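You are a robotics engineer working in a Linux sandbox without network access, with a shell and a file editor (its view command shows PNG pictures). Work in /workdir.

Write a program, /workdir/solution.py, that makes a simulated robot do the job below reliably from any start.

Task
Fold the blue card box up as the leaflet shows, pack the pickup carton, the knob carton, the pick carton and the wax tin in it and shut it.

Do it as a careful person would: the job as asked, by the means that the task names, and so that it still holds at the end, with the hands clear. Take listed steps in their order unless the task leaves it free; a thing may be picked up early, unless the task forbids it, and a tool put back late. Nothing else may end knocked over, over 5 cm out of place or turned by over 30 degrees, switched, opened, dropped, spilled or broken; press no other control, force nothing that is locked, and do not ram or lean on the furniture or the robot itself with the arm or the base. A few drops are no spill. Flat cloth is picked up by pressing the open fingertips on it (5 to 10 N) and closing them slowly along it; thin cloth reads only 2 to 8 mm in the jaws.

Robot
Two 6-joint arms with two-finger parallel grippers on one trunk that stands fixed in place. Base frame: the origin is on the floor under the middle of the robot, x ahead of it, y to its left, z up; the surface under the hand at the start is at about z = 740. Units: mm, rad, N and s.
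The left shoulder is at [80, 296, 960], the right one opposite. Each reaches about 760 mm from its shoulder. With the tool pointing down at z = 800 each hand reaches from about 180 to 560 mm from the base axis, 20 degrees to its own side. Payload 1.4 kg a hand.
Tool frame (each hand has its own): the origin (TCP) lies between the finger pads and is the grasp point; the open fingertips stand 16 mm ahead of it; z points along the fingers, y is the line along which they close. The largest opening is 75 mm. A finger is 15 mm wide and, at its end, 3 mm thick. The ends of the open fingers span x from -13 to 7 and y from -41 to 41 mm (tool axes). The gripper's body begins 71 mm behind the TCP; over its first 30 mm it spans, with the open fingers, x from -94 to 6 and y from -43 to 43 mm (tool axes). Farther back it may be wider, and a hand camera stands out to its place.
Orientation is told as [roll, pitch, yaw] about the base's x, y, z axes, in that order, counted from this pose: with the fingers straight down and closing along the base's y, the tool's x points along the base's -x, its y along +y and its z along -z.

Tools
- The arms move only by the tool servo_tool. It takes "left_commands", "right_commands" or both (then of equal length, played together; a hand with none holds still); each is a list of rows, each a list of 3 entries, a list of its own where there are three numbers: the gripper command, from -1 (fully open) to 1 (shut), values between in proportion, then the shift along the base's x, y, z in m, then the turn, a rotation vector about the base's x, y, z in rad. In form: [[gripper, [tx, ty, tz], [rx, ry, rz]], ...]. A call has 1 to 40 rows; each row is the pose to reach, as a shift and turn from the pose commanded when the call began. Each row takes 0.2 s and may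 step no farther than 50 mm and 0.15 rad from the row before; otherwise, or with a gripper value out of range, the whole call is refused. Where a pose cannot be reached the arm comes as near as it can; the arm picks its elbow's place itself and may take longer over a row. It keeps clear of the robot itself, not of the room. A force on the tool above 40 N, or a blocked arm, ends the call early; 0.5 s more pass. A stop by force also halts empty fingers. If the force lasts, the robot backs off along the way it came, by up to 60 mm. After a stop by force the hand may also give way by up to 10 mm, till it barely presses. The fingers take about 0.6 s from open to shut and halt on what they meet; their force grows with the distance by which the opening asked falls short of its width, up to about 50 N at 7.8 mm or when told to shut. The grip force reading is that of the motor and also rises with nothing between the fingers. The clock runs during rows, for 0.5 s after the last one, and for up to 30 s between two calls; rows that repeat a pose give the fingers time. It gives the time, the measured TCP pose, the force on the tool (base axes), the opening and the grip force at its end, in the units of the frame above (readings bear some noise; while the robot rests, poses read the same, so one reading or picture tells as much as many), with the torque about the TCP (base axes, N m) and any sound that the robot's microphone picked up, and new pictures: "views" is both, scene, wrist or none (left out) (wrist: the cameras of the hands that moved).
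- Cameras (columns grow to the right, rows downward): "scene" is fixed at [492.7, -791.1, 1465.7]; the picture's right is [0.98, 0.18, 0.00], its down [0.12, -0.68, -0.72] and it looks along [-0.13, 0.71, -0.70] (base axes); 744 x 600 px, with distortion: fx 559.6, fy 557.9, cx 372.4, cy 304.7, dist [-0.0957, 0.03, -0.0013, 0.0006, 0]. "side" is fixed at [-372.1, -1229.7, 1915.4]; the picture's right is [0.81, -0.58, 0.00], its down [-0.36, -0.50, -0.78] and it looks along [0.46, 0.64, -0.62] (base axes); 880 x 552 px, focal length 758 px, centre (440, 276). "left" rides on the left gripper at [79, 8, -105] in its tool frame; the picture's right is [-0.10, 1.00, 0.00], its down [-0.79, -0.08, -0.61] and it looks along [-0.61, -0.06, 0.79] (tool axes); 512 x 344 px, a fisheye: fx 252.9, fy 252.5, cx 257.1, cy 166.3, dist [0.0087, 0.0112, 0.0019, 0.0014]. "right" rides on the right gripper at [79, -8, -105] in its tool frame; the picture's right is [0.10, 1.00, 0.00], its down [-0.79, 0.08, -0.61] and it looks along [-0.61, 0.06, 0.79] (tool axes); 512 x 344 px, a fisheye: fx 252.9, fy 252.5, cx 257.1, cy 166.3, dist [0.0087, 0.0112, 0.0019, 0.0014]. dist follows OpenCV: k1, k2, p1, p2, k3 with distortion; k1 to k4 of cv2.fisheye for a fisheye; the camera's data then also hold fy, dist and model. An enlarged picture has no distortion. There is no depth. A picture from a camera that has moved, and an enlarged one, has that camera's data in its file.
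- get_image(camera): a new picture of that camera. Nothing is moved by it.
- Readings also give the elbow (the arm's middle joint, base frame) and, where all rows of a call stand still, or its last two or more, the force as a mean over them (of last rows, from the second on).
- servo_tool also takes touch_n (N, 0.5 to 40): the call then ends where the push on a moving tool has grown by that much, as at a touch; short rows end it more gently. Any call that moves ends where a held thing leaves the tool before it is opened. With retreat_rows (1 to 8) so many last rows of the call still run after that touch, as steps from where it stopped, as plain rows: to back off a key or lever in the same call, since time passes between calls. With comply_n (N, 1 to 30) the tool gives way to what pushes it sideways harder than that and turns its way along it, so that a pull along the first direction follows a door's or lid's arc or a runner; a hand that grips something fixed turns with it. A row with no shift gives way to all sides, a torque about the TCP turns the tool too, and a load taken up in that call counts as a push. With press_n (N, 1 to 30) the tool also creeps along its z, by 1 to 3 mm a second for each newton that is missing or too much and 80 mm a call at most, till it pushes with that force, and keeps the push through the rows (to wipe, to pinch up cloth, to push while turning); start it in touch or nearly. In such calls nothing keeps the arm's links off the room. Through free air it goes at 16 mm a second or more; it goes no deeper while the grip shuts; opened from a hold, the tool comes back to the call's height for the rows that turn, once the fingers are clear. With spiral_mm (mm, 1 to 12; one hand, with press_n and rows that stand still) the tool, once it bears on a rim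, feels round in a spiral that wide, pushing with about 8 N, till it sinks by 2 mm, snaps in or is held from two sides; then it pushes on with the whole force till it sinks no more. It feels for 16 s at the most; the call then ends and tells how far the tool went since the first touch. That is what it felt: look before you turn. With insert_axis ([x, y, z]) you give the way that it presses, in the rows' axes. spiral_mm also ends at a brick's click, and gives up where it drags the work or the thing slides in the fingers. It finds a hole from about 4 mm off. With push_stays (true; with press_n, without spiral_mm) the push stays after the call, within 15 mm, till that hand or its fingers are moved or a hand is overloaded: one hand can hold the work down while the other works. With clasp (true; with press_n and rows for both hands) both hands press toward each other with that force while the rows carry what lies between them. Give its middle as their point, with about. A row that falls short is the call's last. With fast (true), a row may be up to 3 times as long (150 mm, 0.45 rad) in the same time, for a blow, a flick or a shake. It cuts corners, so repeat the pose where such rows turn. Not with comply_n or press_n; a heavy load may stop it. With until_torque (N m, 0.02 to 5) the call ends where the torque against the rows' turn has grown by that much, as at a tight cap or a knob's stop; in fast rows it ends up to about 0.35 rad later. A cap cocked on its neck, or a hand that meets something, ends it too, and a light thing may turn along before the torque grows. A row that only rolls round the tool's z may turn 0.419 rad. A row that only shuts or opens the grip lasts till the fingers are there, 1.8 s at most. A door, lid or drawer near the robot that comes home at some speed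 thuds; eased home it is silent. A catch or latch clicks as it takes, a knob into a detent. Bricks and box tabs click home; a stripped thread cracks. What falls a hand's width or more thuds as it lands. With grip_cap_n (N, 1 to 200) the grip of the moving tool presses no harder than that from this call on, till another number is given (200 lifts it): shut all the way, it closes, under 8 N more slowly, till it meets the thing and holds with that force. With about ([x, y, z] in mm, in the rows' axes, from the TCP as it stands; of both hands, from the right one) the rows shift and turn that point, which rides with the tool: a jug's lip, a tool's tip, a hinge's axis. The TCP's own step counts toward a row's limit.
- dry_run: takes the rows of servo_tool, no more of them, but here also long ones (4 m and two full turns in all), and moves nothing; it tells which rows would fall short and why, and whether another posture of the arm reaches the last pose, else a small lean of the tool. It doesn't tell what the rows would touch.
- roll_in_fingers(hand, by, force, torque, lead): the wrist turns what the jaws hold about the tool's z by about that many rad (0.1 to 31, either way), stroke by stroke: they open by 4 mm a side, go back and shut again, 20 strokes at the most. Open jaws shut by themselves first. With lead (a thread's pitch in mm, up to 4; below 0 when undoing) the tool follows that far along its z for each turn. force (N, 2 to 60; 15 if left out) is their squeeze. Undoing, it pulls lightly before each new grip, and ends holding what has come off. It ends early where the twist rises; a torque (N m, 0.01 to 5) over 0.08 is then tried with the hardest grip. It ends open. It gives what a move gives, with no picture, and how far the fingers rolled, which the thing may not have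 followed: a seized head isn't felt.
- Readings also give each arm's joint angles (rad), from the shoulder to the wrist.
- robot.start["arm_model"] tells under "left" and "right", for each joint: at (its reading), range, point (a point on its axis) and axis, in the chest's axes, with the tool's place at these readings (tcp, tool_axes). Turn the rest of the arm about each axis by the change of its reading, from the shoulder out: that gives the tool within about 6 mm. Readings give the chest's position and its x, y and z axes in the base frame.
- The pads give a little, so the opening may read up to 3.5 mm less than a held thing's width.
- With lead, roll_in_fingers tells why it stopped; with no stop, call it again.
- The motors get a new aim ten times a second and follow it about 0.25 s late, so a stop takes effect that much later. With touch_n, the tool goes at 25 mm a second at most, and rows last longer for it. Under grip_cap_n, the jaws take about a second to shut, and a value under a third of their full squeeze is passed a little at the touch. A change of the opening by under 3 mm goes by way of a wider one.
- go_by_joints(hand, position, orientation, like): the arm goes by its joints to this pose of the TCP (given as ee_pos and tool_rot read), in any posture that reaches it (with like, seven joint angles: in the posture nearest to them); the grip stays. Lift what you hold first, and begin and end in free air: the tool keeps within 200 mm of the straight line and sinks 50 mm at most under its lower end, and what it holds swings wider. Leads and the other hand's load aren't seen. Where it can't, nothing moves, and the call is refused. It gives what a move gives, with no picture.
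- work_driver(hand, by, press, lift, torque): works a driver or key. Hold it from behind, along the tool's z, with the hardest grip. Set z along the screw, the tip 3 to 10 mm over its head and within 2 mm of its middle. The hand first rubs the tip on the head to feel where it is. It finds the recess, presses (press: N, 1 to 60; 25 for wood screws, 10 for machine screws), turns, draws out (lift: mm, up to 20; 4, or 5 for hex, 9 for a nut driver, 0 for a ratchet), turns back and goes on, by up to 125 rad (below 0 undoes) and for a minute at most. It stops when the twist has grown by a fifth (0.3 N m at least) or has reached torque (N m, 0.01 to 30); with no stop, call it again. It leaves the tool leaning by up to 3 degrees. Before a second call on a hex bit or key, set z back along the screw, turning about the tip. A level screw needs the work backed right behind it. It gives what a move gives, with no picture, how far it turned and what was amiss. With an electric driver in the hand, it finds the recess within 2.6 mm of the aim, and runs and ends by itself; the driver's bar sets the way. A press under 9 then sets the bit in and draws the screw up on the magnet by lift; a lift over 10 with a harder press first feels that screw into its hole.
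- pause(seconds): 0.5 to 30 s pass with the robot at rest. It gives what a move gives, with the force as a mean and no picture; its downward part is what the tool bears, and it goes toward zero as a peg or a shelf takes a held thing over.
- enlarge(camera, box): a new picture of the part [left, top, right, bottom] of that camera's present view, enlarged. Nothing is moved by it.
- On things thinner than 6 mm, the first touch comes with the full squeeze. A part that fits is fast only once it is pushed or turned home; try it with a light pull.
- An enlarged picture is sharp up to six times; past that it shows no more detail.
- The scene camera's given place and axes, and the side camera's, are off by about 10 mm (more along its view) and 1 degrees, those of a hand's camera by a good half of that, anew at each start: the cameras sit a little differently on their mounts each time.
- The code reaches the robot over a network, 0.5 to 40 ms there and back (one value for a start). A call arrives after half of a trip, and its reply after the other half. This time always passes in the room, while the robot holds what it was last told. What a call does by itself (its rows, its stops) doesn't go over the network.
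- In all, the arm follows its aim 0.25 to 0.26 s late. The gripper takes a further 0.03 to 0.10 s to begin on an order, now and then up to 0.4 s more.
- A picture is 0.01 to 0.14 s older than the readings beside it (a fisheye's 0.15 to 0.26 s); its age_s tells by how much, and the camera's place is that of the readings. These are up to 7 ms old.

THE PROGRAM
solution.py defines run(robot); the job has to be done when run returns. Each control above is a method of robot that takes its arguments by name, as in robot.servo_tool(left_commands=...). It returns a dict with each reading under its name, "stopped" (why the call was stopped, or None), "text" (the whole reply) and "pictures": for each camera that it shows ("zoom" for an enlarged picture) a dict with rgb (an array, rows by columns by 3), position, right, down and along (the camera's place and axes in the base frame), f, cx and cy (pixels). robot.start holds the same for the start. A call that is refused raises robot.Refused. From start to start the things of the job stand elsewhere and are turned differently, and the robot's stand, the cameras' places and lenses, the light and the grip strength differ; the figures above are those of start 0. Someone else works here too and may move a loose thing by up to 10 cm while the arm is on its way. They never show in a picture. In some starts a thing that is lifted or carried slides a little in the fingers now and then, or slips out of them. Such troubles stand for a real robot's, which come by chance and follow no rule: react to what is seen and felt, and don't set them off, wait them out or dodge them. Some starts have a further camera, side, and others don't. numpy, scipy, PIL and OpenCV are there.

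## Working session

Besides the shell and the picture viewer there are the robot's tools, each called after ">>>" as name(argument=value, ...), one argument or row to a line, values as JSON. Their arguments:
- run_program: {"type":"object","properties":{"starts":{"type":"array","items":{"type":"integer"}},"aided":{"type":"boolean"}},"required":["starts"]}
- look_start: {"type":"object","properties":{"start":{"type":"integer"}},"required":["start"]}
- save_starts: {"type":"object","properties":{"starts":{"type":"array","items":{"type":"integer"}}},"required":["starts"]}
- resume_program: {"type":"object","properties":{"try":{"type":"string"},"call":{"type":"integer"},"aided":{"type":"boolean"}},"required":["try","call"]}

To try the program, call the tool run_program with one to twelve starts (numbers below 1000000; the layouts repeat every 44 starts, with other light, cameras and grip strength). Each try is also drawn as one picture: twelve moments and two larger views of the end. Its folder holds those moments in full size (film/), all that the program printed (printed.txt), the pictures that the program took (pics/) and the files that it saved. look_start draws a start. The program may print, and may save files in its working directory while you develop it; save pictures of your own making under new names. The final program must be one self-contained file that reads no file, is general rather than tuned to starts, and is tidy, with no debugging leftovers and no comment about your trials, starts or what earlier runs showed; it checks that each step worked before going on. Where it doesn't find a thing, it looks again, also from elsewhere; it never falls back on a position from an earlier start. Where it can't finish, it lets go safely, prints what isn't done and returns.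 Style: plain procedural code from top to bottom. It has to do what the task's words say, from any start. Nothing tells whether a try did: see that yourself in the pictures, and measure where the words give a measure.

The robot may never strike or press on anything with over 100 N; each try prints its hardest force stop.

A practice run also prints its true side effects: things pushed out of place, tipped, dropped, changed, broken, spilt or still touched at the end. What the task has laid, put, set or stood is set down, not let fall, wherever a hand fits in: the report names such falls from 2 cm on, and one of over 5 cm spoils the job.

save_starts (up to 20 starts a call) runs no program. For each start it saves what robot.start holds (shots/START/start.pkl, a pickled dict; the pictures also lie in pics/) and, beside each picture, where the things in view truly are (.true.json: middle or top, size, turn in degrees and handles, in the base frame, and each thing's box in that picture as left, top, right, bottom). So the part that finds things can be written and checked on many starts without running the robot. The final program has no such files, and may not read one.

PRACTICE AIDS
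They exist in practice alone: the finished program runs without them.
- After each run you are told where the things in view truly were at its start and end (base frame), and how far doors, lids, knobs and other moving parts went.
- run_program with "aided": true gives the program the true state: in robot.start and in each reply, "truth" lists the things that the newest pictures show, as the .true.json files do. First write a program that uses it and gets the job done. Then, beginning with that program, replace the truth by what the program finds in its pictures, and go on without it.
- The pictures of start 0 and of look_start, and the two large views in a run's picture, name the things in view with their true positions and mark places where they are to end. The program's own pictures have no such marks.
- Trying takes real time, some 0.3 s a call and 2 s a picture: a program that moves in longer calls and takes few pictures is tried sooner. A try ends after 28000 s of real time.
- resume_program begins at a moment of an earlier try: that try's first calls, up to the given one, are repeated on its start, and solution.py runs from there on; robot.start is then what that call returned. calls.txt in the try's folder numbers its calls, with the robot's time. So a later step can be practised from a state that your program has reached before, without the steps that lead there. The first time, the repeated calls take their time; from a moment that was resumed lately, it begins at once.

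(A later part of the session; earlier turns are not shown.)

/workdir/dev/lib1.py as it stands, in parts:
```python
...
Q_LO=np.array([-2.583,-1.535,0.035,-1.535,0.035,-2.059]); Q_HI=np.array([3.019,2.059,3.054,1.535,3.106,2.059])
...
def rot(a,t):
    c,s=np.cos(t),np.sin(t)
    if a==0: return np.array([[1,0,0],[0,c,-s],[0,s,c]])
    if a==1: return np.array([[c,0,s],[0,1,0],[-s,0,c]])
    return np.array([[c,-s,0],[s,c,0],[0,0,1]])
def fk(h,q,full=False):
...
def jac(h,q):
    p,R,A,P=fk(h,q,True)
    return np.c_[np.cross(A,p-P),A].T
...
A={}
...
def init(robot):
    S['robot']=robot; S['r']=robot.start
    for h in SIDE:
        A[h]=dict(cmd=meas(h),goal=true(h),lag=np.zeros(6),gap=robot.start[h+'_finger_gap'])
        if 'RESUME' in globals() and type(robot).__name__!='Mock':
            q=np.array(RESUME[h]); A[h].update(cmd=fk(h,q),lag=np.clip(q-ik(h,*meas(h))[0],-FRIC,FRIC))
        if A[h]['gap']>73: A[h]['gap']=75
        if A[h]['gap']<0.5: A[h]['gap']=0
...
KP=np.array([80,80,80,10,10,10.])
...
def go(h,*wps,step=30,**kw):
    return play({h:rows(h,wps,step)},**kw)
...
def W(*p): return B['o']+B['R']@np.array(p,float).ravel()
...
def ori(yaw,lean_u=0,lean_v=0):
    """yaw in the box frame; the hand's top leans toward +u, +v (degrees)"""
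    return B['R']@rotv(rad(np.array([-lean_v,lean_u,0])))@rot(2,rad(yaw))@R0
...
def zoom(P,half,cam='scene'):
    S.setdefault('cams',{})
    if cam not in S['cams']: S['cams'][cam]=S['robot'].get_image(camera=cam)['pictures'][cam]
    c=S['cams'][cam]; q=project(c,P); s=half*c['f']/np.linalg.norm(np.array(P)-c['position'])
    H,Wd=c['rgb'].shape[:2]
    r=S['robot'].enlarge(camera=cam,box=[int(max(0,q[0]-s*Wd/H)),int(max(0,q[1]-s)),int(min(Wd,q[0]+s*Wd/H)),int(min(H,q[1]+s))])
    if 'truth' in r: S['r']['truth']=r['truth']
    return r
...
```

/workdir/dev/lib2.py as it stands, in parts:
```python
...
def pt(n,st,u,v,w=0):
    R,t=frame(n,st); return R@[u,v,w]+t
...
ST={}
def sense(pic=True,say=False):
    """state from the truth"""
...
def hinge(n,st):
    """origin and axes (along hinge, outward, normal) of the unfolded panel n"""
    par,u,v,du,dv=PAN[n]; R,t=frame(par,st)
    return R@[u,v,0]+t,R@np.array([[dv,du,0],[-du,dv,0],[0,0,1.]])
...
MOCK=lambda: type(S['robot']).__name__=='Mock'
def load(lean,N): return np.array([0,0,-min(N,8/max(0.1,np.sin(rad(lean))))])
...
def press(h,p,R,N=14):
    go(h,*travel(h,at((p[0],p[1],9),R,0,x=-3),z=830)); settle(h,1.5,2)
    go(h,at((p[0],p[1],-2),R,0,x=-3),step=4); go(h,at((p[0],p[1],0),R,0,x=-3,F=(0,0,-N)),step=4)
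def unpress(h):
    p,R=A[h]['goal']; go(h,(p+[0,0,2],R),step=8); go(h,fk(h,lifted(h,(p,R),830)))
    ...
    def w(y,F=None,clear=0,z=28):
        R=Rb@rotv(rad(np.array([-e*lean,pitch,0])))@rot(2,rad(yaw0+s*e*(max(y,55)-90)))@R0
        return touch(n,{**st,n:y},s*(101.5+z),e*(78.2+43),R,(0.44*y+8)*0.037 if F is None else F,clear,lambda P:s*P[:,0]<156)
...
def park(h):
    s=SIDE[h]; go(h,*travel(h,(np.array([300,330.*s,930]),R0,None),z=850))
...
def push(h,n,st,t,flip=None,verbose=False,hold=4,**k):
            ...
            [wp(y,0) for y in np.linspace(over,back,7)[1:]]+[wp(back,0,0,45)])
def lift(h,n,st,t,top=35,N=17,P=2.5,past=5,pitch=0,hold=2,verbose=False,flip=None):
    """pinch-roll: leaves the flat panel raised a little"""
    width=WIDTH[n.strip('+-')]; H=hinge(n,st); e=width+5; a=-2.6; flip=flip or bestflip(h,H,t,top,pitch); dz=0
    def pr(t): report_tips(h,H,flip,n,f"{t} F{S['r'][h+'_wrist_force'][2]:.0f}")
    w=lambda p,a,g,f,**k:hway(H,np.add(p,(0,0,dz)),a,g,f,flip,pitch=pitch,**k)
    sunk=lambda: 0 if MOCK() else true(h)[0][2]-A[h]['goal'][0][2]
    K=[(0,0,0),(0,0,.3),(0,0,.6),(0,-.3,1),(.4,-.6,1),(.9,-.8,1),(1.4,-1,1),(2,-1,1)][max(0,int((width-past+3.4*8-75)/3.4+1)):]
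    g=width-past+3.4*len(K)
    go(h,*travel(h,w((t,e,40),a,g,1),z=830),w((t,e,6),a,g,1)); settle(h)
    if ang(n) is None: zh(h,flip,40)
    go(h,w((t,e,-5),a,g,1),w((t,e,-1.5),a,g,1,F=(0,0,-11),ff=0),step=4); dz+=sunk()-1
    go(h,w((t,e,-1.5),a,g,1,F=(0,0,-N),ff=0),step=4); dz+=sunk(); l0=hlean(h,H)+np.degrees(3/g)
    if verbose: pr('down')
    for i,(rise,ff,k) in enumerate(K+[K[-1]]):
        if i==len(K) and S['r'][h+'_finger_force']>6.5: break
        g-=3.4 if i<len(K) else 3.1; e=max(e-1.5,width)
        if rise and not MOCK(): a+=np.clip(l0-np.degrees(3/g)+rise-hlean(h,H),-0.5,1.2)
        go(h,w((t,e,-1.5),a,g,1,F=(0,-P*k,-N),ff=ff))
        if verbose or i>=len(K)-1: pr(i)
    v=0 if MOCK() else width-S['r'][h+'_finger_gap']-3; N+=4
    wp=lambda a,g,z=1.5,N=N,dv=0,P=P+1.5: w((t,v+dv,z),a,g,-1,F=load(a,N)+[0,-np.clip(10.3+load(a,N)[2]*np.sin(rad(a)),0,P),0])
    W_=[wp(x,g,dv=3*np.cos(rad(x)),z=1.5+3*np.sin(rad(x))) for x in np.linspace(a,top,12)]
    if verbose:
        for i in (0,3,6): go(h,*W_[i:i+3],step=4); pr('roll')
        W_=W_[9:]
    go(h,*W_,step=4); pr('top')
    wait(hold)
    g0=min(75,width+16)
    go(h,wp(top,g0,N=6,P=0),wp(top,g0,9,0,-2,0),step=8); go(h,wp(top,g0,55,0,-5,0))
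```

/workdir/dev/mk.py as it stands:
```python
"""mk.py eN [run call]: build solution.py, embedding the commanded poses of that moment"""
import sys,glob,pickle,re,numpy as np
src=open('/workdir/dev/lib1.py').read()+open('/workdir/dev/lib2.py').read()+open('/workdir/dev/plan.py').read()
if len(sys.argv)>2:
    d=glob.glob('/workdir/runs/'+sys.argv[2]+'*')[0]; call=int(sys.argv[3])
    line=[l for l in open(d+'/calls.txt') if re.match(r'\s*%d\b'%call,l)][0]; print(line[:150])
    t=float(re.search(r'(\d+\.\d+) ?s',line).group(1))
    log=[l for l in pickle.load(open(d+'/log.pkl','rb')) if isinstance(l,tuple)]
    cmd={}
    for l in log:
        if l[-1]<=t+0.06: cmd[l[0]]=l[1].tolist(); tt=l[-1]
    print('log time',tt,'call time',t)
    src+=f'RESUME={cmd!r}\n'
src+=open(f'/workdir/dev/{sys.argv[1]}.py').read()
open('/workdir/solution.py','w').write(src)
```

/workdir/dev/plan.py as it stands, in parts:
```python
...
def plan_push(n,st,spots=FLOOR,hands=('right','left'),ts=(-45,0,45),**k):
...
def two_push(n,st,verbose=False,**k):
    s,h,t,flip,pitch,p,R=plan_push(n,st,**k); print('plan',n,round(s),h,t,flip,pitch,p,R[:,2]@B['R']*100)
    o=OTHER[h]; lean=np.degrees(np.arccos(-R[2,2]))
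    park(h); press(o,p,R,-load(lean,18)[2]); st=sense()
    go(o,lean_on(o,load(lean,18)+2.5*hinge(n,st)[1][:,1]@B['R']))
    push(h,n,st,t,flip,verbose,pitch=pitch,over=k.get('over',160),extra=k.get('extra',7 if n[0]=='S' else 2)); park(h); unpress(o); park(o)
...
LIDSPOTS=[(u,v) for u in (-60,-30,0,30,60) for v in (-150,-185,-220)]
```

```bash
cd /workdir; sed -i 's/H=hinge(n,st); e=width+5; a=-2.6/H=hinge(n,st); e=width+10; a=-2.6/; s/g-=3.4 if i<len(K) else 3.1; e=max(e-1.5,width)/g-=3.4 if i<len(K) else 3.1; e=max(e-2.2,width)/' dev/lib2.py
cat > dev/e20.py <<'EOF'
def run(robot):
    init(robot); h='left'; st=sense(False)
    if MOCK(): ST.update(x=385,y=4,th=0); park('right'); park('left')
    ST.update({'FW':90,'WT':88,'IW':92,'FE+':90,'FE-':90,'S+':90,'S-':90,'BE+':57,'BE-':74,'W+':85,'FL':102}); st=sense(say=True)
    for n,over in (('W-',155),):
        t=0 if n=='FL' else float((pt('LID',st,0,-218)-hinge(n,st)[0])@hinge(n,st)[1][:,0])
        for k in range(3):
            lift('right',n,st,t,top=36); st=sense()
            if st.get(n,0)>9 or MOCK(): break
        two_push(n,st,False,spots=LIDSPOTS,ts=(t-15,t,t+15),over=over); st=sense()
    zoom(W(0,-100,30),200)
EOF
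tail -2 runs/064_start0/calls.txt; python3 dev/mk.py e20 064 $(tail -1 runs/064_start0/calls.txt | cut -d' ' -f1); python3 dev/mock.py | grep -E 'plan|mock|tight|LIMIT|Error'
```

```text
398 723.6 s servo_tool
399 723.6 s enlarge
399 723.6 s enlarge

log time 723.6 call time 723.6
plan W- 19 right -233.0 -1 0 (30, -150) [ 23.5 -40.7 -88.3]
mock ok 39 calls 72 s
tight (call: arms, body) {}
```

>>> resume_program(
  try="064_start0",
  call=399,
  aided=true,
)

```text
start 0: the program ran to its end; ended at 738 s after 12 calls; force stops 1, the hardest at 40 N; side effects: order box lid is still touched; picture: runs/065_start0/film.png
truly, at the start (base frame, mm): blue card box middle [354.0, -99.0, 741.0], turned -155.0 degrees; pickup carton middle [388.0, 181.0, 753.0], turned -76.0 degrees; blue card box inside top [355.0, -100.0, 743.0], turned -155.0 degrees; knob carton middle [244.0, 146.0, 752.0], turned -35.0 degrees; pick carton middle [293.0, 256.0, 749.0], turned 123.0 degrees; wax tin middle [518.0, 220.0, 749.0], turned 92.0 degrees; blue card box right front ear middle [192.0, -56.0, 741.0], turned to -0.0 degrees (shut 90.0, open 0.0); blue card box right side middle [238.0, -153.0, 741.0], turned to -0.0 degrees (shut 90.0, open 0.0); blue card box front wall middle [308.0, -1.0, 741.0], turned to -0.0 degrees (shut 90.0, open 0.0); blue card box wall top middle [295.0, 26.0, 741.0], turned to 0.0 degrees (shut 90.0, open 0.0); new roller middle [338.0, 360.0, 758.0], turned -70.0 degrees; blue card box inner wall middle [283.0, 53.0, 741.0], turned to 0.0 degrees (shut 90.0, open 0.0); blue card box right back ear middle [284.0, -250.0, 741.0], turned to 0.0 degrees (shut 90.0, open 0.0); blue card box back wall middle [400.0, -196.0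, 741.0], turned to -0.0 degrees (shut 90.0, open 0.0); crank middle [353.0, 485.0, 805.0], turned -90.0 degrees; blue card box left front ear middle [424.0, 53.0, 741.0], turned to -0.0 degrees (shut 90.0, open 0.0)
truly, at the end (base frame, mm): blue card box middle [388.0, 3.0, 742.0], turned 179.0 degrees; pickup carton middle [388.0, 181.0, 753.0], turned -76.0 degrees; blue card box inside top [388.0, 1.0, 743.0], turned 179.0 degrees; knob carton middle [244.0, 146.0, 752.0], turned -35.0 degrees; pick carton middle [293.0, 256.0, 749.0], turned 123.0 degrees; wax tin middle [518.0, 220.0, 749.0], turned 92.0 degrees; blue card box right lid wing middle [266.0, -209.0, 742.0], turned to 1.2 degrees (shut 90.0, open 0.0); blue card box lid middle [383.0, -209.0, 741.0], turned to 0.1 degrees (shut 90.0, open 0.0); blue card box lid flap middle [382.0, -280.0, 763.0], turned to 102.3 degrees (shut 90.0, open 0.0); blue card box right back ear middle [313.0, -82.0, 768.0], turned to 74.2 degrees (shut 90.0, open 0.0); blue card box back wall middle [386.0, -106.0, 742.0], turned to -0.1 degrees (shut 90.0, open 0.0); new roller middle [338.0, 360.0, 758.0], turned -70.0 degrees; crank middle [353.0, 485.0, 805.0], turned -90.0 degrees; blue card box left lid wing middle [482.0, -214.0, 762.0], turned to 85.1 degrees (shut 90.0, open 0.0); blue card box right side middle [286.0, 5.0, 768.0], turned to 89.5 degrees (shut 90.0, open 0.0); blue card box left back ear middle [463.0, -93.0, 768.0], turned to 57.1 degrees (shut 90.0, open 0.0)
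truly, parts that move: blue card box right front ear turns from 90 (shut) to 0 (open) degrees: -0 at the start, -0 to -0 on the way, -0 at the end; blue card box right side turns from 90 (shut) to 0 (open) degrees: -0 at the start, -0 to 89.6 on the way, 89.5 at the end; blue card box front wall turns from 90 (shut) to 0 (open) degrees: -0 at the start, -0 to -0 on the way, -0 at the end; blue card box wall top turns from 90 (shut) to 0 (open) degrees: 0 at the start, 0 to 93 on the way, 92.8 at the end; blue card box inner wall turns from 90 (shut) to 0 (open) degrees: 0 at the start, 0 to 86.5 on the way, 86.5 at the end; blue card box right back ear turns from 90 (shut) to 0 (open) degrees: 0 at the start, 0 to 74.4 on the way, 74.2 at the end; blue card box back wall turns from 90 (shut) to 0 (open) degrees: -0 at the start, -0.2 to 0.1 on the way, -0.1 at the end; blue card box left front ear turns from 90 (shut) to 0 (open) degrees: -0 at the start, -0 to -0 on the way, -0 at the end
ST x=389 y=3 FL=102 W-=1 FW=90 WT=88 IW=92 FE+=90 FE-=90 S+=90 S-=90 BE+=57 BE-=74 W+=85
TEXT stopped in row 1 (right hand): the force on the tool passed its limit at 40 N (the readings are from after the stop); the commande
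```

```bash
cd /workdir; python3 dev/mont.py last '*zoom' 1 900 0.7 -1:; tail -1 runs/065*/calls.txt
```

```text
/workdir/runs/065_start0 1
411 737.9 s servo_tool
```

View /tmp/m.png

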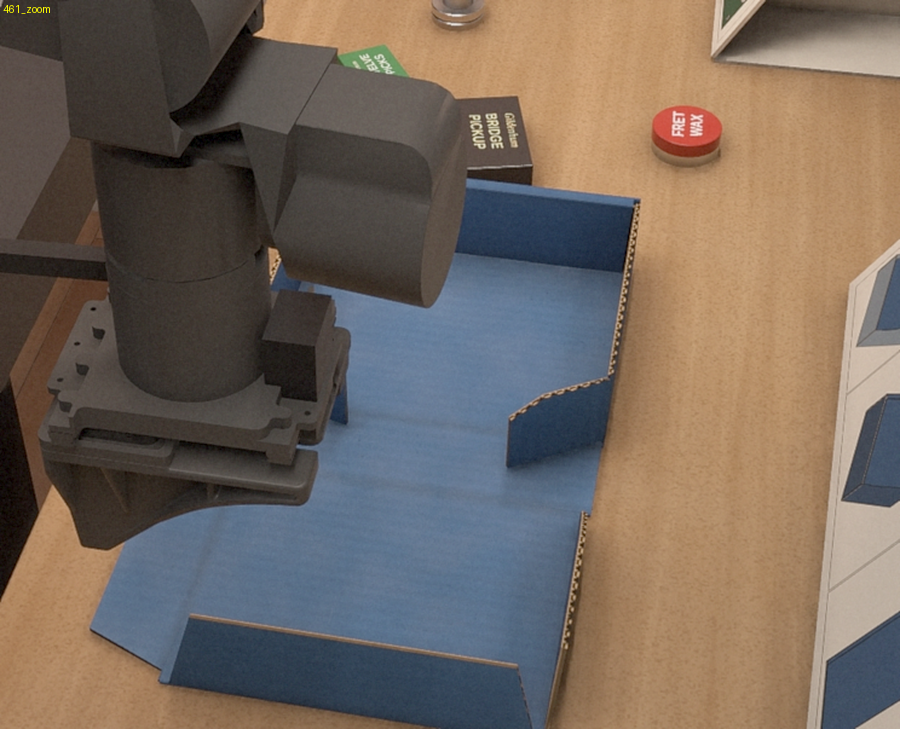

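```bash
cd /workdir; python3 - <<'EOF'
import pickle,numpy as np
exec(open('dev/lib1.py').read())
for run in ('065','056'):
  L_=[l for l in pickle.load(open(f'runs/{run}_start0/log.pkl','rb')) if l[0]=='right'][-9:]
  for h,qc,qm,F,T,wr,act,t in L_:
    J=jac(h,qm); w=np.linalg.solve(J.T,KP*(qc-qm)*1000)
    print(t,fk(h,qm)[0],'cmd-meas',np.degrees(qc-qm),'F',np.array(F),'est',w[:3],'wr',wr[:3])
  print()
EOF
```

```text
729.6 [ 265.5 -214.8  764.2] cmd-meas [-0.2  0.7 -0.2 -0.5 -0.1 -0.4] F [-1.2  0.   1.7] est [ 3.7  0.8 -4.3] wr [0. 0. 0.]
730.3 [ 266.4 -213.3  764. ] cmd-meas [ 0.   0.3 -0.3 -0.2 -0.1 -0.1] F [ 1.1  1.2 -0.8] est [ 2.5  1.6 -1.2] wr [0. 0. 0.]
731.1 [ 265.5 -213.1  764.8] cmd-meas [-0.1  0.  -0.6  0.2 -0.2  0.2] F [ 2.5  0.8 -3.3] est [3.1 1.6 0.6] wr [0. 0. 0.]
733.0 [ 265.4 -212.2  756.7] cmd-meas [-0.1  0.9  0.9  0.  -2.3  0.2] F [3.2 1.5 4.5] est [-1.5 -1.3 -5.9] wr [ -0.  -0. -11.]
733.9 [ 265.1 -212.1  756. ] cmd-meas [-0.1  2.9  1.5 -1.7 -3.6  0.2] F [ 0.6 -1.3 16.9] est [  1.3   0.1 -19.9] wr [ -0.  -0. -17.]
735.2 [ 265.1 -212.5  755.9] cmd-meas [-0.1  2.8  1.3 -1.6 -3.6  0. ] F [-1.3 -0.9 17.8] est [  2.4   0.4 -19.3] wr [ -0.  -0. -17.]
735.9 [ 266.5 -212.7  755.9] cmd-meas [-0.2  2.9  0.9 -2.2 -3.2 -0.2] F [-0.3  1.1 18.2] est [  4.8   1.4 -19.9] wr [  0.7  -0.  -17. ]
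737.1 [ 266.9 -212.9  755.9] cmd-meas [-0.3  3.   0.5 -3.1 -2.8 -0.4] F [-5.1 -0.1 16.8] est [  7.3   1.9 -20.7] wr [  1.5  -0.1 -17. ]
737.9 [ 266.  -214.2  757.4] cmd-meas [0. 0. 0. 0. 0. 0.] F [-2.2 -1.5  2.1] est [-0.  0. -0.] wr [  2.5  -0.1 -17. ]

471.3 [ 266.2 -215.7  763.7] cmd-meas [-0.3  0.7  0.  -0.2 -0.5 -0.2] F [-0.5  1.1  2.6] est [ 2.7 -0.3 -4. ] wr [0. 0. 0.]
472.1 [ 267.5 -217.7  763. ] cmd-meas [-0.4  0.3 -0.4 -0.1 -0.5 -0.6] F [-0.5  1.7 -0.2] est [ 4.3 -0.8 -1.3] wr [0. 0. 0.]
472.8 [ 268.3 -217.6  763.1] cmd-meas [-0.2 -0.3 -0.4 -0.  -0.5 -0.3] F [-1.6  0.  -1.4] est [ 1.8 -0.4  2.2] wr [0. 0. 0.]
473.5 [ 269.8 -215.9  765.2] cmd-meas [ 0.2 -0.3 -0.4 -0.2 -0.2  0.1] F [-0.9  0.1 -3.7] est [0.1 1.3 2.3] wr [0. 0. 0.]
474.6 [ 270.8 -213.8  759.2] cmd-meas [-0.2  2.1  0.7 -1.9 -0.3 -0.2] F [ 0.4  0.1 11.4] est [  3.4   0.3 -14.4] wr [0. 0. 0.]
476.6 [ 268.2 -213.3  755.9] cmd-meas [-0.1  2.8  1.9 -1.  -4.2  0.1] F [-0.6  0.4 17.9] est [ -0.6  -1.1 -18.9] wr [  0.   0. -21.]
477.8 [ 268.4 -213.3  755.9] cmd-meas [-0.   2.8  1.9 -1.  -4.2  0.1] F [ 0.3  0.8 16.9] est [ -1.   -0.9 -19. ] wr [  0.   0. -21.]
479.1 [ 267.8 -213.1  755.9] cmd-meas [-0.2  2.7  1.4 -2.5 -3.6 -0.3] F [-2.7 -0.6 17.9] est [  1.5  -1.  -19.5] wr [  1.3  -0.  -21. ]
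479.8 [ 267.6 -213.6  757.3] cmd-meas [0. 0. 0. 0. 0. 0.] F [ 0.2 -0.1  1.9] est [-0.  0. -0.] wr [  2.7  -0.  -21. ]
```

```bash
cd /workdir; sed -i 's/top=35,N=17,P=2.5,past=5/top=35,N=16,P=0,past=5/; s/dv=0,P=P+1.5: w/dv=0,P=P+3: w/' dev/lib2.py; sed -i "s/lift('right',n,st,t,top=36)/lift('right',n,st,t,top=36,verbose=True)/" dev/e20.py; python3 dev/mk.py e20 064 399; python3 dev/mock.py | grep -E 'mock|LIMIT|Error'
```

```text
399 723.6 s enlarge

log time 723.6 call time 723.6
mock ok 42 calls 74 s
```

>>> resume_program(
  try="064_start0",
  call=399,
  aided=true,
)

```text
start 0: the program ran to its end; ended at 741 s after 16 calls; force stops 1, the hardest at 40 N; side effects: order box right dust is still touched; picture: runs/066_start0/film.png
truly, at the start (base frame, mm): blue card box middle [354.0, -99.0, 741.0], turned -155.0 degrees; pickup carton middle [388.0, 181.0, 753.0], turned -76.0 degrees; blue card box inside top [355.0, -100.0, 743.0], turned -155.0 degrees; knob carton middle [244.0, 146.0, 752.0], turned -35.0 degrees; pick carton middle [293.0, 256.0, 749.0], turned 123.0 degrees; wax tin middle [518.0, 220.0, 749.0], turned 92.0 degrees; blue card box right front ear middle [192.0, -56.0, 741.0], turned to -0.0 degrees (shut 90.0, open 0.0); blue card box right side middle [238.0, -153.0, 741.0], turned to -0.0 degrees (shut 90.0, open 0.0); blue card box front wall middle [308.0, -1.0, 741.0], turned to -0.0 degrees (shut 90.0, open 0.0); blue card box wall top middle [295.0, 26.0, 741.0], turned to 0.0 degrees (shut 90.0, open 0.0); new roller middle [338.0, 360.0, 758.0], turned -70.0 degrees; blue card box inner wall middle [283.0, 53.0, 741.0], turned to 0.0 degrees (shut 90.0, open 0.0); blue card box right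 back ear middle [284.0, -250.0, 741.0], turned to 0.0 degrees (shut 90.0, open 0.0); blue card box back wall middle [400.0, -196.0, 741.0], turned to -0.0 degrees (shut 90.0, open 0.0); crank middle [353.0, 485.0, 805.0], turned -90.0 degrees; blue card box left front ear middle [424.0, 53.0, 741.0], turned to -0.0 degrees (shut 90.0, open 0.0)
truly, at the end (base frame, mm): blue card box middle [390.0, 5.0, 742.0], turned 180.0 degrees; pickup carton middle [388.0, 181.0, 753.0], turned -76.0 degrees; blue card box inside top [390.0, 3.0, 743.0], turned 180.0 degrees; knob carton middle [244.0, 146.0, 752.0], turned -35.0 degrees; pick carton middle [293.0, 256.0, 749.0], turned 123.0 degrees; wax tin middle [518.0, 220.0, 749.0], turned 92.0 degrees; blue card box right lid wing middle [273.0, -210.0, 742.0], turned to 1.2 degrees (shut 90.0, open 0.0); blue card box lid middle [390.0, -207.0, 741.0], turned to 0.0 degrees (shut 90.0, open 0.0); blue card box lid flap middle [390.0, -278.0, 763.0], turned to 102.3 degrees (shut 90.0, open 0.0); blue card box right back ear middle [317.0, -82.0, 768.0], turned to 74.1 degrees (shut 90.0, open 0.0); blue card box back wall middle [390.0, -104.0, 742.0], turned to -0.0 degrees (shut 90.0, open 0.0); new roller middle [338.0, 360.0, 758.0], turned -70.0 degrees; crank middle [353.0, 485.0, 805.0], turned -90.0 degrees; blue card box right side middle [289.0, 5.0, 768.0], turned to 89.5 degrees (shut 90.0, open 0.0); blue card box left lid wing middle [489.0, -210.0, 762.0], turned to 85.0 degrees (shut 90.0, open 0.0); red thumb nut middle [353.0, 520.0, 813.0], turned -90.0 degrees
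truly, parts that move: blue card box right front ear turns from 90 (shut) to 0 (open) degrees: -0 at the start, -0 to -0 on the way, -0 at the end; blue card box right side turns from 90 (shut) to 0 (open) degrees: -0 at the start, -0 to 89.5 on the way, 89.5 at the end; blue card box front wall turns from 90 (shut) to 0 (open) degrees: -0 at the start, -0 to -0 on the way, -0 at the end; blue card box wall top turns from 90 (shut) to 0 (open) degrees: 0 at the start, 0 to 0 on the way, 0 at the end; blue card box inner wall turns from 90 (shut) to 0 (open) degrees: 0 at the start, 0 to 0 on the way, 0 at the end; blue card box right back ear turns from 90 (shut) to 0 (open) degrees: 0 at the start, 0 to 74.2 on the way, 74.1 at the end; blue card box back wall turns from 90 (shut) to 0 (open) degrees: -0 at the start, -0.1 to -0 on the way, -0 at the end; blue card box left front ear turns from 90 (shut) to 0 (open) degrees: -0 at the start, -0 to -0 on the way, -0 at the end
ST x=389 y=3 FL=102 W-=1 FW=90 WT=88 IW=92 FE+=90 FE-=90 S+=90 S-=90 BE+=57 BE-=74 W+=85
down F14:g67.3 f0.0 l-2.5 o[55.3 -3.2] i[-12.   -0.2] e1.2
0 F15:g65.1 f3.2 l-2.4 o[54.6 -3.2] i[-10.5  -0.4] e1.2
1 F15:g61.3 f1.5 l-2.5 o[51.8 -3.1] i[-9.5 -0.4] e1.2
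2 F16:g60.1 f9.0 l-2.5 o[51.3 -3.2] i[-8.8 -0.6] e1.0
3 F18:g55.4 f6.5 l-2.4 o[49.5 -2.9] i[-5.9 -0.6] e1.5
4 F17:g53.5 f11.0 l-2.7 o[49.6 -3. ] i[-3.8 -0.4] e1.2
5 F15:g49.4 f8.3 l-2.7 o[49.1 -2.6] i[-0.2 -0.2] e1.3
6 F15:g45.6 f6.8 l-2.8 o[48.2 -2.8] i[ 2.7 -0.6] e1.3
TEXT stopped in row 1 (right hand): the force on the tool passed its limit at 40 N (the readings are from after the stop); the commande
```

```bash
cd /workdir; python3 - <<'EOF'
import pickle,numpy as np
exec(open('dev/lib1.py').read())
for run in ('066',):
  L_=[l for l in pickle.load(open(f'runs/{run}_start0/log.pkl','rb')) if l[0]=='right'][-10:]
  for h,qc,qm,F,T,wr,act,t in L_:
    J=jac(h,qm); w=np.linalg.solve(J.T,KP*(qc-qm)*1000)
    print(t,np.degrees(qm),'cmd-meas',np.degrees(qc-qm),'F',np.array(F),'T',T)
  print(np.degrees(Q_LO),np.degrees(Q_HI))
  np.set_printoptions(precision=2); print(np.linalg.inv(J.T)[:3]*1000)
EOF
tail -4 runs/066_start0/calls.txt; python3 dev/mont.py 066 'film/*' 3 500 0.8 -3:
```

```text
733.0 [ 32.3  18.  143.4  16.3  89.7 -56.2] cmd-meas [-0.1  0.7  1.  -0.1 -2.3 -0. ] F [3.4 1.7 3.8] T [-0.17, 0.2, -0.01]
733.9 [ 32.3  18.2 143.4  16.1  89.7 -56.2] cmd-meas [-0.1  2.4  1.6 -1.7 -3.4  0. ] F [ 1.1  0.2 14.5] T [-0.03, 0.49, -0.02]
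735.2 [ 32.3  18.1 143.5  16.1  89.6 -56.3] cmd-meas [-0.2  2.6  1.2 -1.4 -3.3 -0.1] F [-0.1  0.6 15.3] T [-0.11, -0.02, -0.03]
735.9 [ 32.2  18.3 143.3  16.1  89.7 -56.3] cmd-meas [-0.3  2.6  1.2 -1.4 -3.4 -0.2] F [-1.6 -0.5 14.9] T [-0.03, -0.03, -0.05]
737.1 [ 32.2  18.3 143.3  16.1  89.7 -56.3] cmd-meas [-0.4  2.8  0.9 -1.3 -3.4 -0.3] F [-2.7 -0.8 15.9] T [0.03, -0.4, 0.02]
737.9 [ 32.2  18.2 143.4  16.2  89.6 -56.4] cmd-meas [-0.4  3.2  0.7 -0.7 -3.7 -0.2] F [-2.7  0.5 17.5] T [-0.02, -0.5, 0.04]
738.6 [ 32.4  17.7 144.   15.5  89.5 -56.2] cmd-meas [ 0.1  2.9  1.5 -0.3 -3.4  0.2] F [ 1.1  2.1 16.6] T [-0.09, -0.38, 0.01]
739.9 [ 32.8  17.5 144.2  15.6  89.6 -55.9] cmd-meas [ 0.1  2.7  1.8 -0.1 -3.7  0.4] F [ 0.2  0.8 14.8] T [-0.02, -0.31, 0.06]
740.6 [ 32.8  17.4 144.6  15.3  89.6 -55.7] cmd-meas [ 0.1  2.8  1.5  0.7 -4.1  0.4] F [ 2.6  1.4 14.6] T [-0.06, -0.35, 0.01]
741.4 [ 32.9  17.1 144.5  15.6  90.1 -55.6] cmd-meas [0. 0. 0. 0. 0. 0.] F [ 0.5 -1.4  0.1] T [0.0, -0.05, -0.02]
[-148.   -87.9    2.   -87.9    2.  -118. ] [173.  118.  175.   87.9 178.  118. ]
[[-2.31  2.24 -3.52  1.28 -0.11 -2.3 ]
 [ 3.57  1.45 -2.28  0.84  0.18  3.56]
 [-0.   -4.23 -0.77  5.    0.    0.  ]]
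412 738.6 s servo_tool
413 739.9 s servo_tool
414 740.6 s servo_tool
415 741.4 s servo_tool
/workdir/runs/066_start0 3
```

View /tmp/m.png

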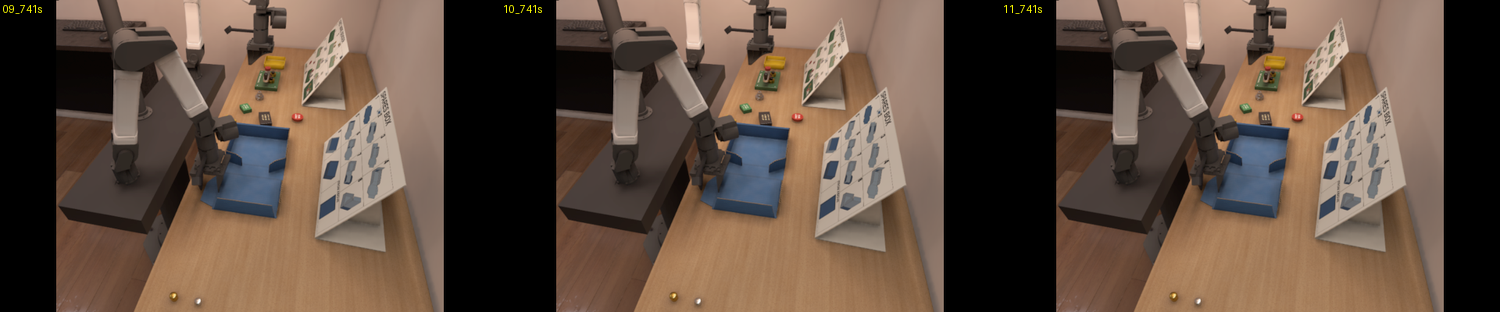

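```bash
cd /workdir; cat > dev/e20.py <<'EOF'
def run(robot):
    init(robot); h='right'; st=sense(False)
    if MOCK(): ST.update(x=385,y=4,th=0); park('right'); park('left')
    ST.update({'FW':90,'WT':88,'IW':92,'FE+':90,'FE-':90,'S+':90,'S-':90,'BE+':57,'BE-':74,'W+':85,'FL':102}); st=sense(say=True)
    for n,over in (('W-',155),):
        t=0 if n=='FL' else float((pt('LID',st,0,-218)-hinge(n,st)[0])@hinge(n,st)[1][:,0])
        for k in range(4):
            try: lift('right',n,st,t-6+4*k,top=36,N=14,pitch=(3,-3,0,6)[k])
            except SystemExit: p,R=A[h]['goal']; go(h,(p,R,70),(p+[0,0,40],R,70))
            st=sense()
            if st.get(n,0)>9 or MOCK(): break
        two_push(n,st,False,spots=LIDSPOTS,ts=(t-15,t,t+15),over=over); st=sense()
    zoom(W(0,-100,30),200)
EOF
python3 dev/mk.py e20 064 399; python3 dev/mock.py | grep -E 'mock|LIMIT|Error'
```

```text
399 723.6 s enlarge

log time 723.6 call time 723.6
mock ok 39 calls 72 s
```

>>> resume_program(
  try="064_start0",
  call=399,
  aided=true,
)

```text
start 0: the program ran to its end; ended at 804 s after 45 calls; force stops 0; side effects: none; picture: runs/067_start0/film.png
truly, at the start (base frame, mm): blue card box middle [354.0, -99.0, 741.0], turned -155.0 degrees; pickup carton middle [388.0, 181.0, 753.0], turned -76.0 degrees; blue card box inside top [355.0, -100.0, 743.0], turned -155.0 degrees; knob carton middle [244.0, 146.0, 752.0], turned -35.0 degrees; pick carton middle [293.0, 256.0, 749.0], turned 123.0 degrees; wax tin middle [518.0, 220.0, 749.0], turned 92.0 degrees; blue card box right front ear middle [192.0, -56.0, 741.0], turned to -0.0 degrees (shut 90.0, open 0.0); blue card box right side middle [238.0, -153.0, 741.0], turned to -0.0 degrees (shut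 90.0, open 0.0); blue card box front wall middle [308.0, -1.0, 741.0], turned to -0.0 degrees (shut 90.0, open 0.0); blue card box wall top middle [295.0, 26.0, 741.0], turned to 0.0 degrees (shut 90.0, open 0.0); new roller middle [338.0, 360.0, 758.0], turned -70.0 degrees; blue card box inner wall middle [283.0, 53.0, 741.0], turned to 0.0 degrees (shut 90.0, open 0.0); blue card box right back ear middle [284.0, -250.0, 741.0], turned to 0.0 degrees (shut 90.0, open 0.0); blue card box back wall middle [400.0, -196.0, 741.0], turned to -0.0 degrees (shut 90.0, open 0.0); crank middle [353.0, 485.0, 805.0], turned -90.0 degrees; blue card box left front ear middle [424.0, 53.0, 741.0], turned to -0.0 degrees (shut 90.0, open 0.0)
truly, at the end (base frame, mm): blue card box middle [389.0, 4.0, 742.0], turned 179.0 degrees; pickup carton middle [388.0, 181.0, 753.0], turned -76.0 degrees; blue card box inside top [389.0, 2.0, 743.0], turned 179.0 degrees; knob carton middle [244.0, 146.0, 752.0], turned -35.0 degrees; pick carton middle [293.0, 256.0, 749.0], turned 123.0 degrees; wax tin middle [518.0, 220.0, 749.0], turned 92.0 degrees; new roller middle [338.0, 360.0, 758.0], turned -70.0 degrees; blue card box lid flap middle [385.0, -279.0, 763.0], turned to 101.7 degrees (shut 90.0, open 0.0); crank middle [353.0, 485.0, 805.0], turned -90.0 degrees; blue card box right lid wing middle [270.0, -209.0, 749.0], turned to 21.4 degrees (shut 90.0, open 0.0); red thumb nut middle [353.0, 520.0, 813.0], turned -90.0 degrees; small black nut middle [376.0, 487.0, 779.0], turned -90.0 degrees; white spacer middle [353.0, 520.0, 802.0], turned -93.0 degrees; brass guide roller middle [376.0, 487.0, 767.0], turned -90.0 degrees; blue card box lid middle [386.0, -207.0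, 741.0], turned to 0.1 degrees (shut 90.0, open 0.0); rusty roller middle [353.0, 520.0, 778.0], turned -90.0 degrees
truly, parts that move: blue card box right front ear turns from 90 (shut) to 0 (open) degrees: -0 at the start, -0 to -0 on the way, -0 at the end; blue card box right side turns from 90 (shut) to 0 (open) degrees: -0 at the start, -0 to 89.5 on the way, 89.5 at the end; blue card box front wall turns from 90 (shut) to 0 (open) degrees: -0 at the start, -0 to -0 on the way, -0 at the end; blue card box wall top turns from 90 (shut) to 0 (open) degrees: 0 at the start, 0 to 92.7 on the way, 92.7 at the end; blue card box inner wall turns from 90 (shut) to 0 (open) degrees: 0 at the start, 0 to 86.5 on the way, 86.5 at the end; blue card box right back ear turns from 90 (shut) to 0 (open) degrees: 0 at the start, 0 to 74.2 on the way, 74.1 at the end; blue card box back wall turns from 90 (shut) to 0 (open) degrees: -0 at the start, -0.1 to -0 on the way, -0.1 at the end; blue card box left front ear turns from 90 (shut) to 0 (open) degrees: -0 at the start, -0 to -0 on the way, -0 at the end
ST x=389 y=3 FL=102 W-=1 FW=90 WT=88 IW=92 FE+=90 FE-=90 S+=90 S-=90 BE+=57 BE-=74 W+=85
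7 F14:g42.1 f8.1 l-2.2 o[50.1 -2.2] i[ 8.  -0.5] e2.0
top F14:g41.5 f4.4 l35.7 o[38.  23.9] i[ 4.3 -0.3] e39.6
plan W- 19 right -217.99999999999997 -1 -15 (0, -150) [ 13.3 -22.2 -96.6]
over:g31.0 f3.8 l13.9 o[38.7 17.3] i[ 8.6 10.1] e35.7
done | W-21.5 BE-74.1 BE+57.2 W+85.0 FL101.7 S-89.5 S+89.5 IW86.5
```

```bash
cd /workdir; cat > dev/e20.py <<'EOF'
def run(robot):
    init(robot); h='right'; st=sense(False)
    if MOCK(): ST.update(x=385,y=4,th=0); park('right'); park('left')
    ST.update({'FW':90,'WT':88,'IW':92,'FE+':90,'FE-':90,'S+':90,'S-':90,'BE+':57,'BE-':74,'W+':85,'FL':102,'W-':20}); st=sense(say=True)
    press('left',(40,-140),ori(0,-18,25)@rot(2,0) if 0 else plan_push('W-',st,spots=LIDSPOTS,ts=(-200,-200),over=155)[6],17); st=sense()
    push(h,'W-',st,-200,-1,False,over=155,extra=2); park(h); unpress('left'); park('left'); st=sense(say=True)
EOF
sed -i "s/press('left',(40,-140),ori(0,-18,25)@rot(2,0) if 0 else plan_push('W-',st,spots=LIDSPOTS,ts=(-200,-200),over=155)\[6\],17)/P=plan_push('W-',st,spots=LIDSPOTS,ts=(-200,-200),over=155); print('plan',P[:6]); press('left',P[5],P[6],17)/" dev/e20.py
c=$(tail -1 runs/067_start0/calls.txt | cut -d' ' -f1); python3 dev/mk.py e20 067 $c; python3 dev/mock.py | grep -E 'plan|mock|tight|LIMIT|Error'
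```

```text
444 804.1 s enlarge

log time 804.1 call time 804.1
plan (np.float64(15.716003363964745), 'right', -200, -1, 0, (0, -150))
mock ok 20 calls 44 s
tight (call: arms, body) {12: (4, 99)}
```

>>> resume_program(
  try="067_start0",
  call=444,
  aided=true,
)

```text
start 0: the program ran to its end; ended at 851 s after 22 calls; force stops 0; side effects: none; picture: runs/068_start0/film.png
truly, at the start (base frame, mm): blue card box middle [354.0, -99.0, 741.0], turned -155.0 degrees; pickup carton middle [388.0, 181.0, 753.0], turned -76.0 degrees; blue card box inside top [355.0, -100.0, 743.0], turned -155.0 degrees; knob carton middle [244.0, 146.0, 752.0], turned -35.0 degrees; pick carton middle [293.0, 256.0, 749.0], turned 123.0 degrees; wax tin middle [518.0, 220.0, 749.0], turned 92.0 degrees; blue card box right front ear middle [192.0, -56.0, 741.0], turned to -0.0 degrees (shut 90.0, open 0.0); blue card box right side middle [238.0, -153.0, 741.0], turned to -0.0 degrees (shut 90.0, open 0.0); blue card box front wall middle [308.0, -1.0, 741.0], turned to -0.0 degrees (shut 90.0, open 0.0); blue card box wall top middle [295.0, 26.0, 741.0], turned to 0.0 degrees (shut 90.0, open 0.0); new roller middle [338.0, 360.0, 758.0], turned -70.0 degrees; blue card box inner wall middle [283.0, 53.0, 741.0], turned to 0.0 degrees (shut 90.0, open 0.0); blue card box right back ear middle [284.0, -250.0, 741.0], turned to 0.0 degrees (shut 90.0, open 0.0); blue card box back wall middle [400.0, -196.0, 741.0], turned to -0.0 degrees (shut 90.0, open 0.0); crank middle [353.0, 485.0, 805.0], turned -90.0 degrees; blue card box left front ear middle [424.0, 53.0, 741.0], turned to -0.0 degrees (shut 90.0, open 0.0)
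truly, at the end (base frame, mm): blue card box middle [389.0, 3.0, 742.0], turned 180.0 degrees; pickup carton middle [388.0, 181.0, 753.0], turned -76.0 degrees; blue card box inside top [389.0, 1.0, 743.0], turned 180.0 degrees; knob carton middle [244.0, 146.0, 752.0], turned -35.0 degrees; pick carton middle [293.0, 256.0, 749.0], turned 123.0 degrees; wax tin middle [518.0, 220.0, 749.0], turned 92.0 degrees; new roller middle [338.0, 360.0, 758.0], turned -70.0 degrees; crank middle [353.0, 485.0, 805.0], turned -90.0 degrees; blue card box lid flap middle [387.0, -280.0, 763.0], turned to 101.7 degrees (shut 90.0, open 0.0); red thumb nut middle [353.0, 520.0, 813.0], turned -90.0 degrees; small black nut middle [376.0, 487.0, 779.0], turned -90.0 degrees; white spacer middle [353.0, 520.0, 802.0], turned -93.0 degrees; blue card box right lid wing middle [277.0, -211.0, 757.0], turned to 49.9 degrees (shut 90.0, open 0.0); brass guide roller middle [376.0, 487.0, 767.0], turned -90.0 degrees; rusty roller middle [353.0, 520.0, 778.0], turned -90.0 degrees; blue card box lid middle [388.0, -208.0, 741.0], turned to 0.1 degrees (shut 90.0, open 0.0)
truly, parts that move: blue card box right front ear turns from 90 (shut) to 0 (open) degrees: -0 at the start, -0 to -0 on the way, -0 at the end; blue card box right side turns from 90 (shut) to 0 (open) degrees: -0 at the start, -0 to 89.5 on the way, 89.5 at the end; blue card box front wall turns from 90 (shut) to 0 (open) degrees: -0 at the start, -0 to -0 on the way, -0 at the end; blue card box wall top turns from 90 (shut) to 0 (open) degrees: 0 at the start, 0 to 92.7 on the way, 92.6 at the end; blue card box inner wall turns from 90 (shut) to 0 (open) degrees: 0 at the start, 0 to 86.6 on the way, 86.6 at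 the end; blue card box right back ear turns from 90 (shut) to 0 (open) degrees: 0 at the start, 0 to 74.2 on the way, 74.1 at the end; blue card box back wall turns from 90 (shut) to 0 (open) degrees: -0 at the start, -0.1 to -0 on the way, -0.1 at the end; blue card box left front ear turns from 90 (shut) to 0 (open) degrees: -0 at the start, -0 to -0 on the way, -0 at the end
ST x=389 y=4 FL=102 W-=21 FW=90 WT=88 IW=92 FE+=90 FE-=90 S+=90 S-=90 BE+=57 BE-=74 W+=85
plan (np.float64(15.160870854838521), 'right', -200, -1, -15, (30, -150))
TEXT right hand out of reach, approached as far as the arm can: row 13 (row 13: the arm would meet the other arm; short by 4.0 mm and 0
TEXT right hand out of reach, approached as far as the arm can: row 1 (row 1: the arm would meet the other arm; short by 11.0 mm and 0.
over:g30.4 f3.2 l4.7 o[21.3 28.6] i[-9.  26.2] e62.2
done | box[0. 0. 2.] 1 t0 BE+57.2 W+85.0 BE-74.1 W-49.9 FL101.7 S+89.5 S-89.5 IW86.6
ST x=389 y=3 FL=102 W-=50 FW=90 WT=88 IW=86 FE+=90 FE-=90 S+=90 S-=90 BE+=57 BE-=74 W+=85
```

```bash
cd /workdir; cat > dev/e20.py <<'EOF'
def run(robot):
    init(robot); h='right'; st=sense(False)
    if MOCK(): ST.update(x=385,y=4,th=0); park('right'); park('left')
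    ST.update({'FW':90,'WT':88,'IW':92,'FE+':90,'FE-':90,'S+':90,'S-':90,'BE+':57,'BE-':74}); st=sense(say=True)
    for n,over in (('W+',156),('W-',156),('FL',168)):
        t=0 if n=='FL' else float((pt('LID',st,0,-218)-hinge(n,st)[0])@hinge(n,st)[1][:,0])
        for k in range(4):
            try: lift('right',n,st,t,top=36,N=15,pitch=(3,-3,0,6)[k])
            except SystemExit: p,R=A[h]['goal']; go(h,(p,R,70),(p+[0,0,40],R,70))
            st=sense()
            if st.get(n,0)>9 or MOCK(): break
        two_push(n,st,False,spots=LIDSPOTS,ts=(t-15,t,t+15),over=over); st=sense()
    zoom(W(0,-100,30),200)
EOF
python3 dev/mk.py e20 053 233; python3 dev/mock.py | grep -E 'mock|LIMIT|Error'
```

```text
233 438.5 s enlarge

log time 438.5 call time 438.5
mock ok 113 calls 200 s
```

>>> resume_program(
  try="053_start0",
  call=233,
  aided=true,
)

```text
start 0: the program ran to its end; ended at 668 s after 127 calls; force stops 0; side effects: none; picture: runs/069_start0/film.png
truly, at the start (base frame, mm): blue card box middle [354.0, -99.0, 741.0], turned -155.0 degrees; pickup carton middle [388.0, 181.0, 753.0], turned -76.0 degrees; blue card box inside top [355.0, -100.0, 743.0], turned -155.0 degrees; knob carton middle [244.0, 146.0, 752.0], turned -35.0 degrees; pick carton middle [293.0, 256.0, 749.0], turned 123.0 degrees; wax tin middle [518.0, 220.0, 749.0], turned 92.0 degrees; blue card box right front ear middle [192.0, -56.0, 741.0], turned to -0.0 degrees (shut 90.0, open 0.0); blue card box right side middle [238.0, -153.0, 741.0], turned to -0.0 degrees (shut 90.0, open 0.0); blue card box front wall middle [308.0, -1.0, 741.0], turned to -0.0 degrees (shut 90.0, open 0.0); blue card box wall top middle [295.0, 26.0, 741.0], turned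 to 0.0 degrees (shut 90.0, open 0.0); new roller middle [338.0, 360.0, 758.0], turned -70.0 degrees; blue card box inner wall middle [283.0, 53.0, 741.0], turned to 0.0 degrees (shut 90.0, open 0.0); blue card box right back ear middle [284.0, -250.0, 741.0], turned to 0.0 degrees (shut 90.0, open 0.0); blue card box back wall middle [400.0, -196.0, 741.0], turned to -0.0 degrees (shut 90.0, open 0.0); crank middle [353.0, 485.0, 805.0], turned -90.0 degrees; blue card box left front ear middle [424.0, 53.0, 741.0], turned to -0.0 degrees (shut 90.0, open 0.0)
truly, at the end (base frame, mm): blue card box middle [385.0, 2.0, 742.0], turned -179.0 degrees; pickup carton middle [388.0, 181.0, 753.0], turned -76.0 degrees; blue card box inside top [385.0, 1.0, 743.0], turned -179.0 degrees; knob carton middle [244.0, 146.0, 752.0], turned -35.0 degrees; pick carton middle [293.0, 256.0, 749.0], turned 123.0 degrees; wax tin middle [518.0, 220.0, 749.0], turned 92.0 degrees; new roller middle [338.0, 360.0, 758.0], turned -70.0 degrees; blue card box lid flap middle [389.0, -280.0, 763.0], turned to 102.4 degrees (shut 90.0, open 0.0); crank middle [353.0, 485.0, 805.0], turned -90.0 degrees; blue card box right lid wing middle [272.0, -214.0, 749.0], turned to 21.5 degrees (shut 90.0, open 0.0); red thumb nut middle [353.0, 520.0, 813.0], turned -90.0 degrees; small black nut middle [376.0, 487.0, 779.0], turned -90.0 degrees; white spacer middle [353.0, 520.0, 802.0], turned -93.0 degrees; brass guide roller middle [376.0, 487.0, 767.0], turned -90.0 degrees; blue card box lid middle [388.0, -209.0, 741.0], turned to 0.1 degrees (shut 90.0, open 0.0); rusty roller middle [353.0, 520.0, 778.0], turned -90.0 degrees
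truly, parts that move: blue card box right front ear turns from 90 (shut) to 0 (open) degrees: -0 at the start, -0 to -0 on the way, -0 at the end; blue card box right side turns from 90 (shut) to 0 (open) degrees: -0 at the start, -0 to 89.6 on the way, 89.5 at the end; blue card box front wall turns from 90 (shut) to 0 (open) degrees: -0 at the start, -0 to -0 on the way, -0 at the end; blue card box wall top turns from 90 (shut) to 0 (open) degrees: 0 at the start, 0 to 93 on the way, 92.8 at the end; blue card box inner wall turns from 90 (shut) to 0 (open) degrees: 0 at the start, 0 to 86.4 on the way, 86.4 at the end; blue card box right back ear turns from 90 (shut) to 0 (open) degrees: 0 at the start, 0 to 74.4 on the way, 74.1 at the end; blue card box back wall turns from 90 (shut) to 0 (open) degrees: -0 at the start, -0.1 to 0.1 on the way, -0.1 at the end; blue card box left front ear turns from 90 (shut) to 0 (open) degrees: -0 at the start, -0 to -0 on the way, -0 at the end
ST x=385 y=4 FW=90 WT=88 IW=92 FE+=90 FE-=90 S+=90 S-=90 BE+=57 BE-=74
7 F16:g42.1 f6.5 l-2.1 o[45.9 -3.5] i[ 3.9 -1.9] e1.3
8 F16:g41.5 f23.6 l-2.2 o[45.5 -3.7] i[ 4.  -2.1] e1.3
top F16:g41.2 f22.1 l35.0 o[29.7 23. ] i[-4.1 -0.7] e39.0
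plan W+ 24 right 217.99999999999997 1 0 (-60, -150) [ 22.6 -12.5 -96.6]
over:g29.7 f0.7 l-1.2 o[-34.2  10.2] i[-63.9  10.8] e160.3
done | BE-74.4 W+93.6 BE+56.9 S-89.6 S+89.5 IW86.3
7 F14:g42.9 f8.9 l-2.6 o[49.5 -2.4] i[ 6.6 -0.4] e0.9
top F15:g41.9 f4.5 l36.0 o[37.4 24.4] i[ 3.5 -0.2] e39.8
plan W- 19 right -217.99999999999997 -1 -15 (0, -150) [ 13.3 -22.2 -96.6]
over:g31.3 f5.5 l13.3 o[36.4 14.1] i[5.9 7.1] e30.1
done | box[-1.  1.  2.] 2 t0 BE-74.3 W-21.5 BE+56.9 W+93.5 S-89.5 S+89.5 IW86.3
7 F16:g40.8 f7.3 l-1.9 o[49.  -3.2] i[ 8.2 -1.8] e0.9
top F13:g40.6 f6.5 l35.1 o[34.6 24. ] i[1.3 0.7] e38.4
plan FL 24 right 0 -1 0 (0, -150) [ -0.5 -25.9 -96.6]
over:g29.5 f0.1 l-1.8 o[-35.    3.8] i[-64.5   4.7] e172.0
done | FL102.4 BE+57.1 BE-74.1 W+93.4 W-21.5 S-89.5 S+89.5 IW86.4
```

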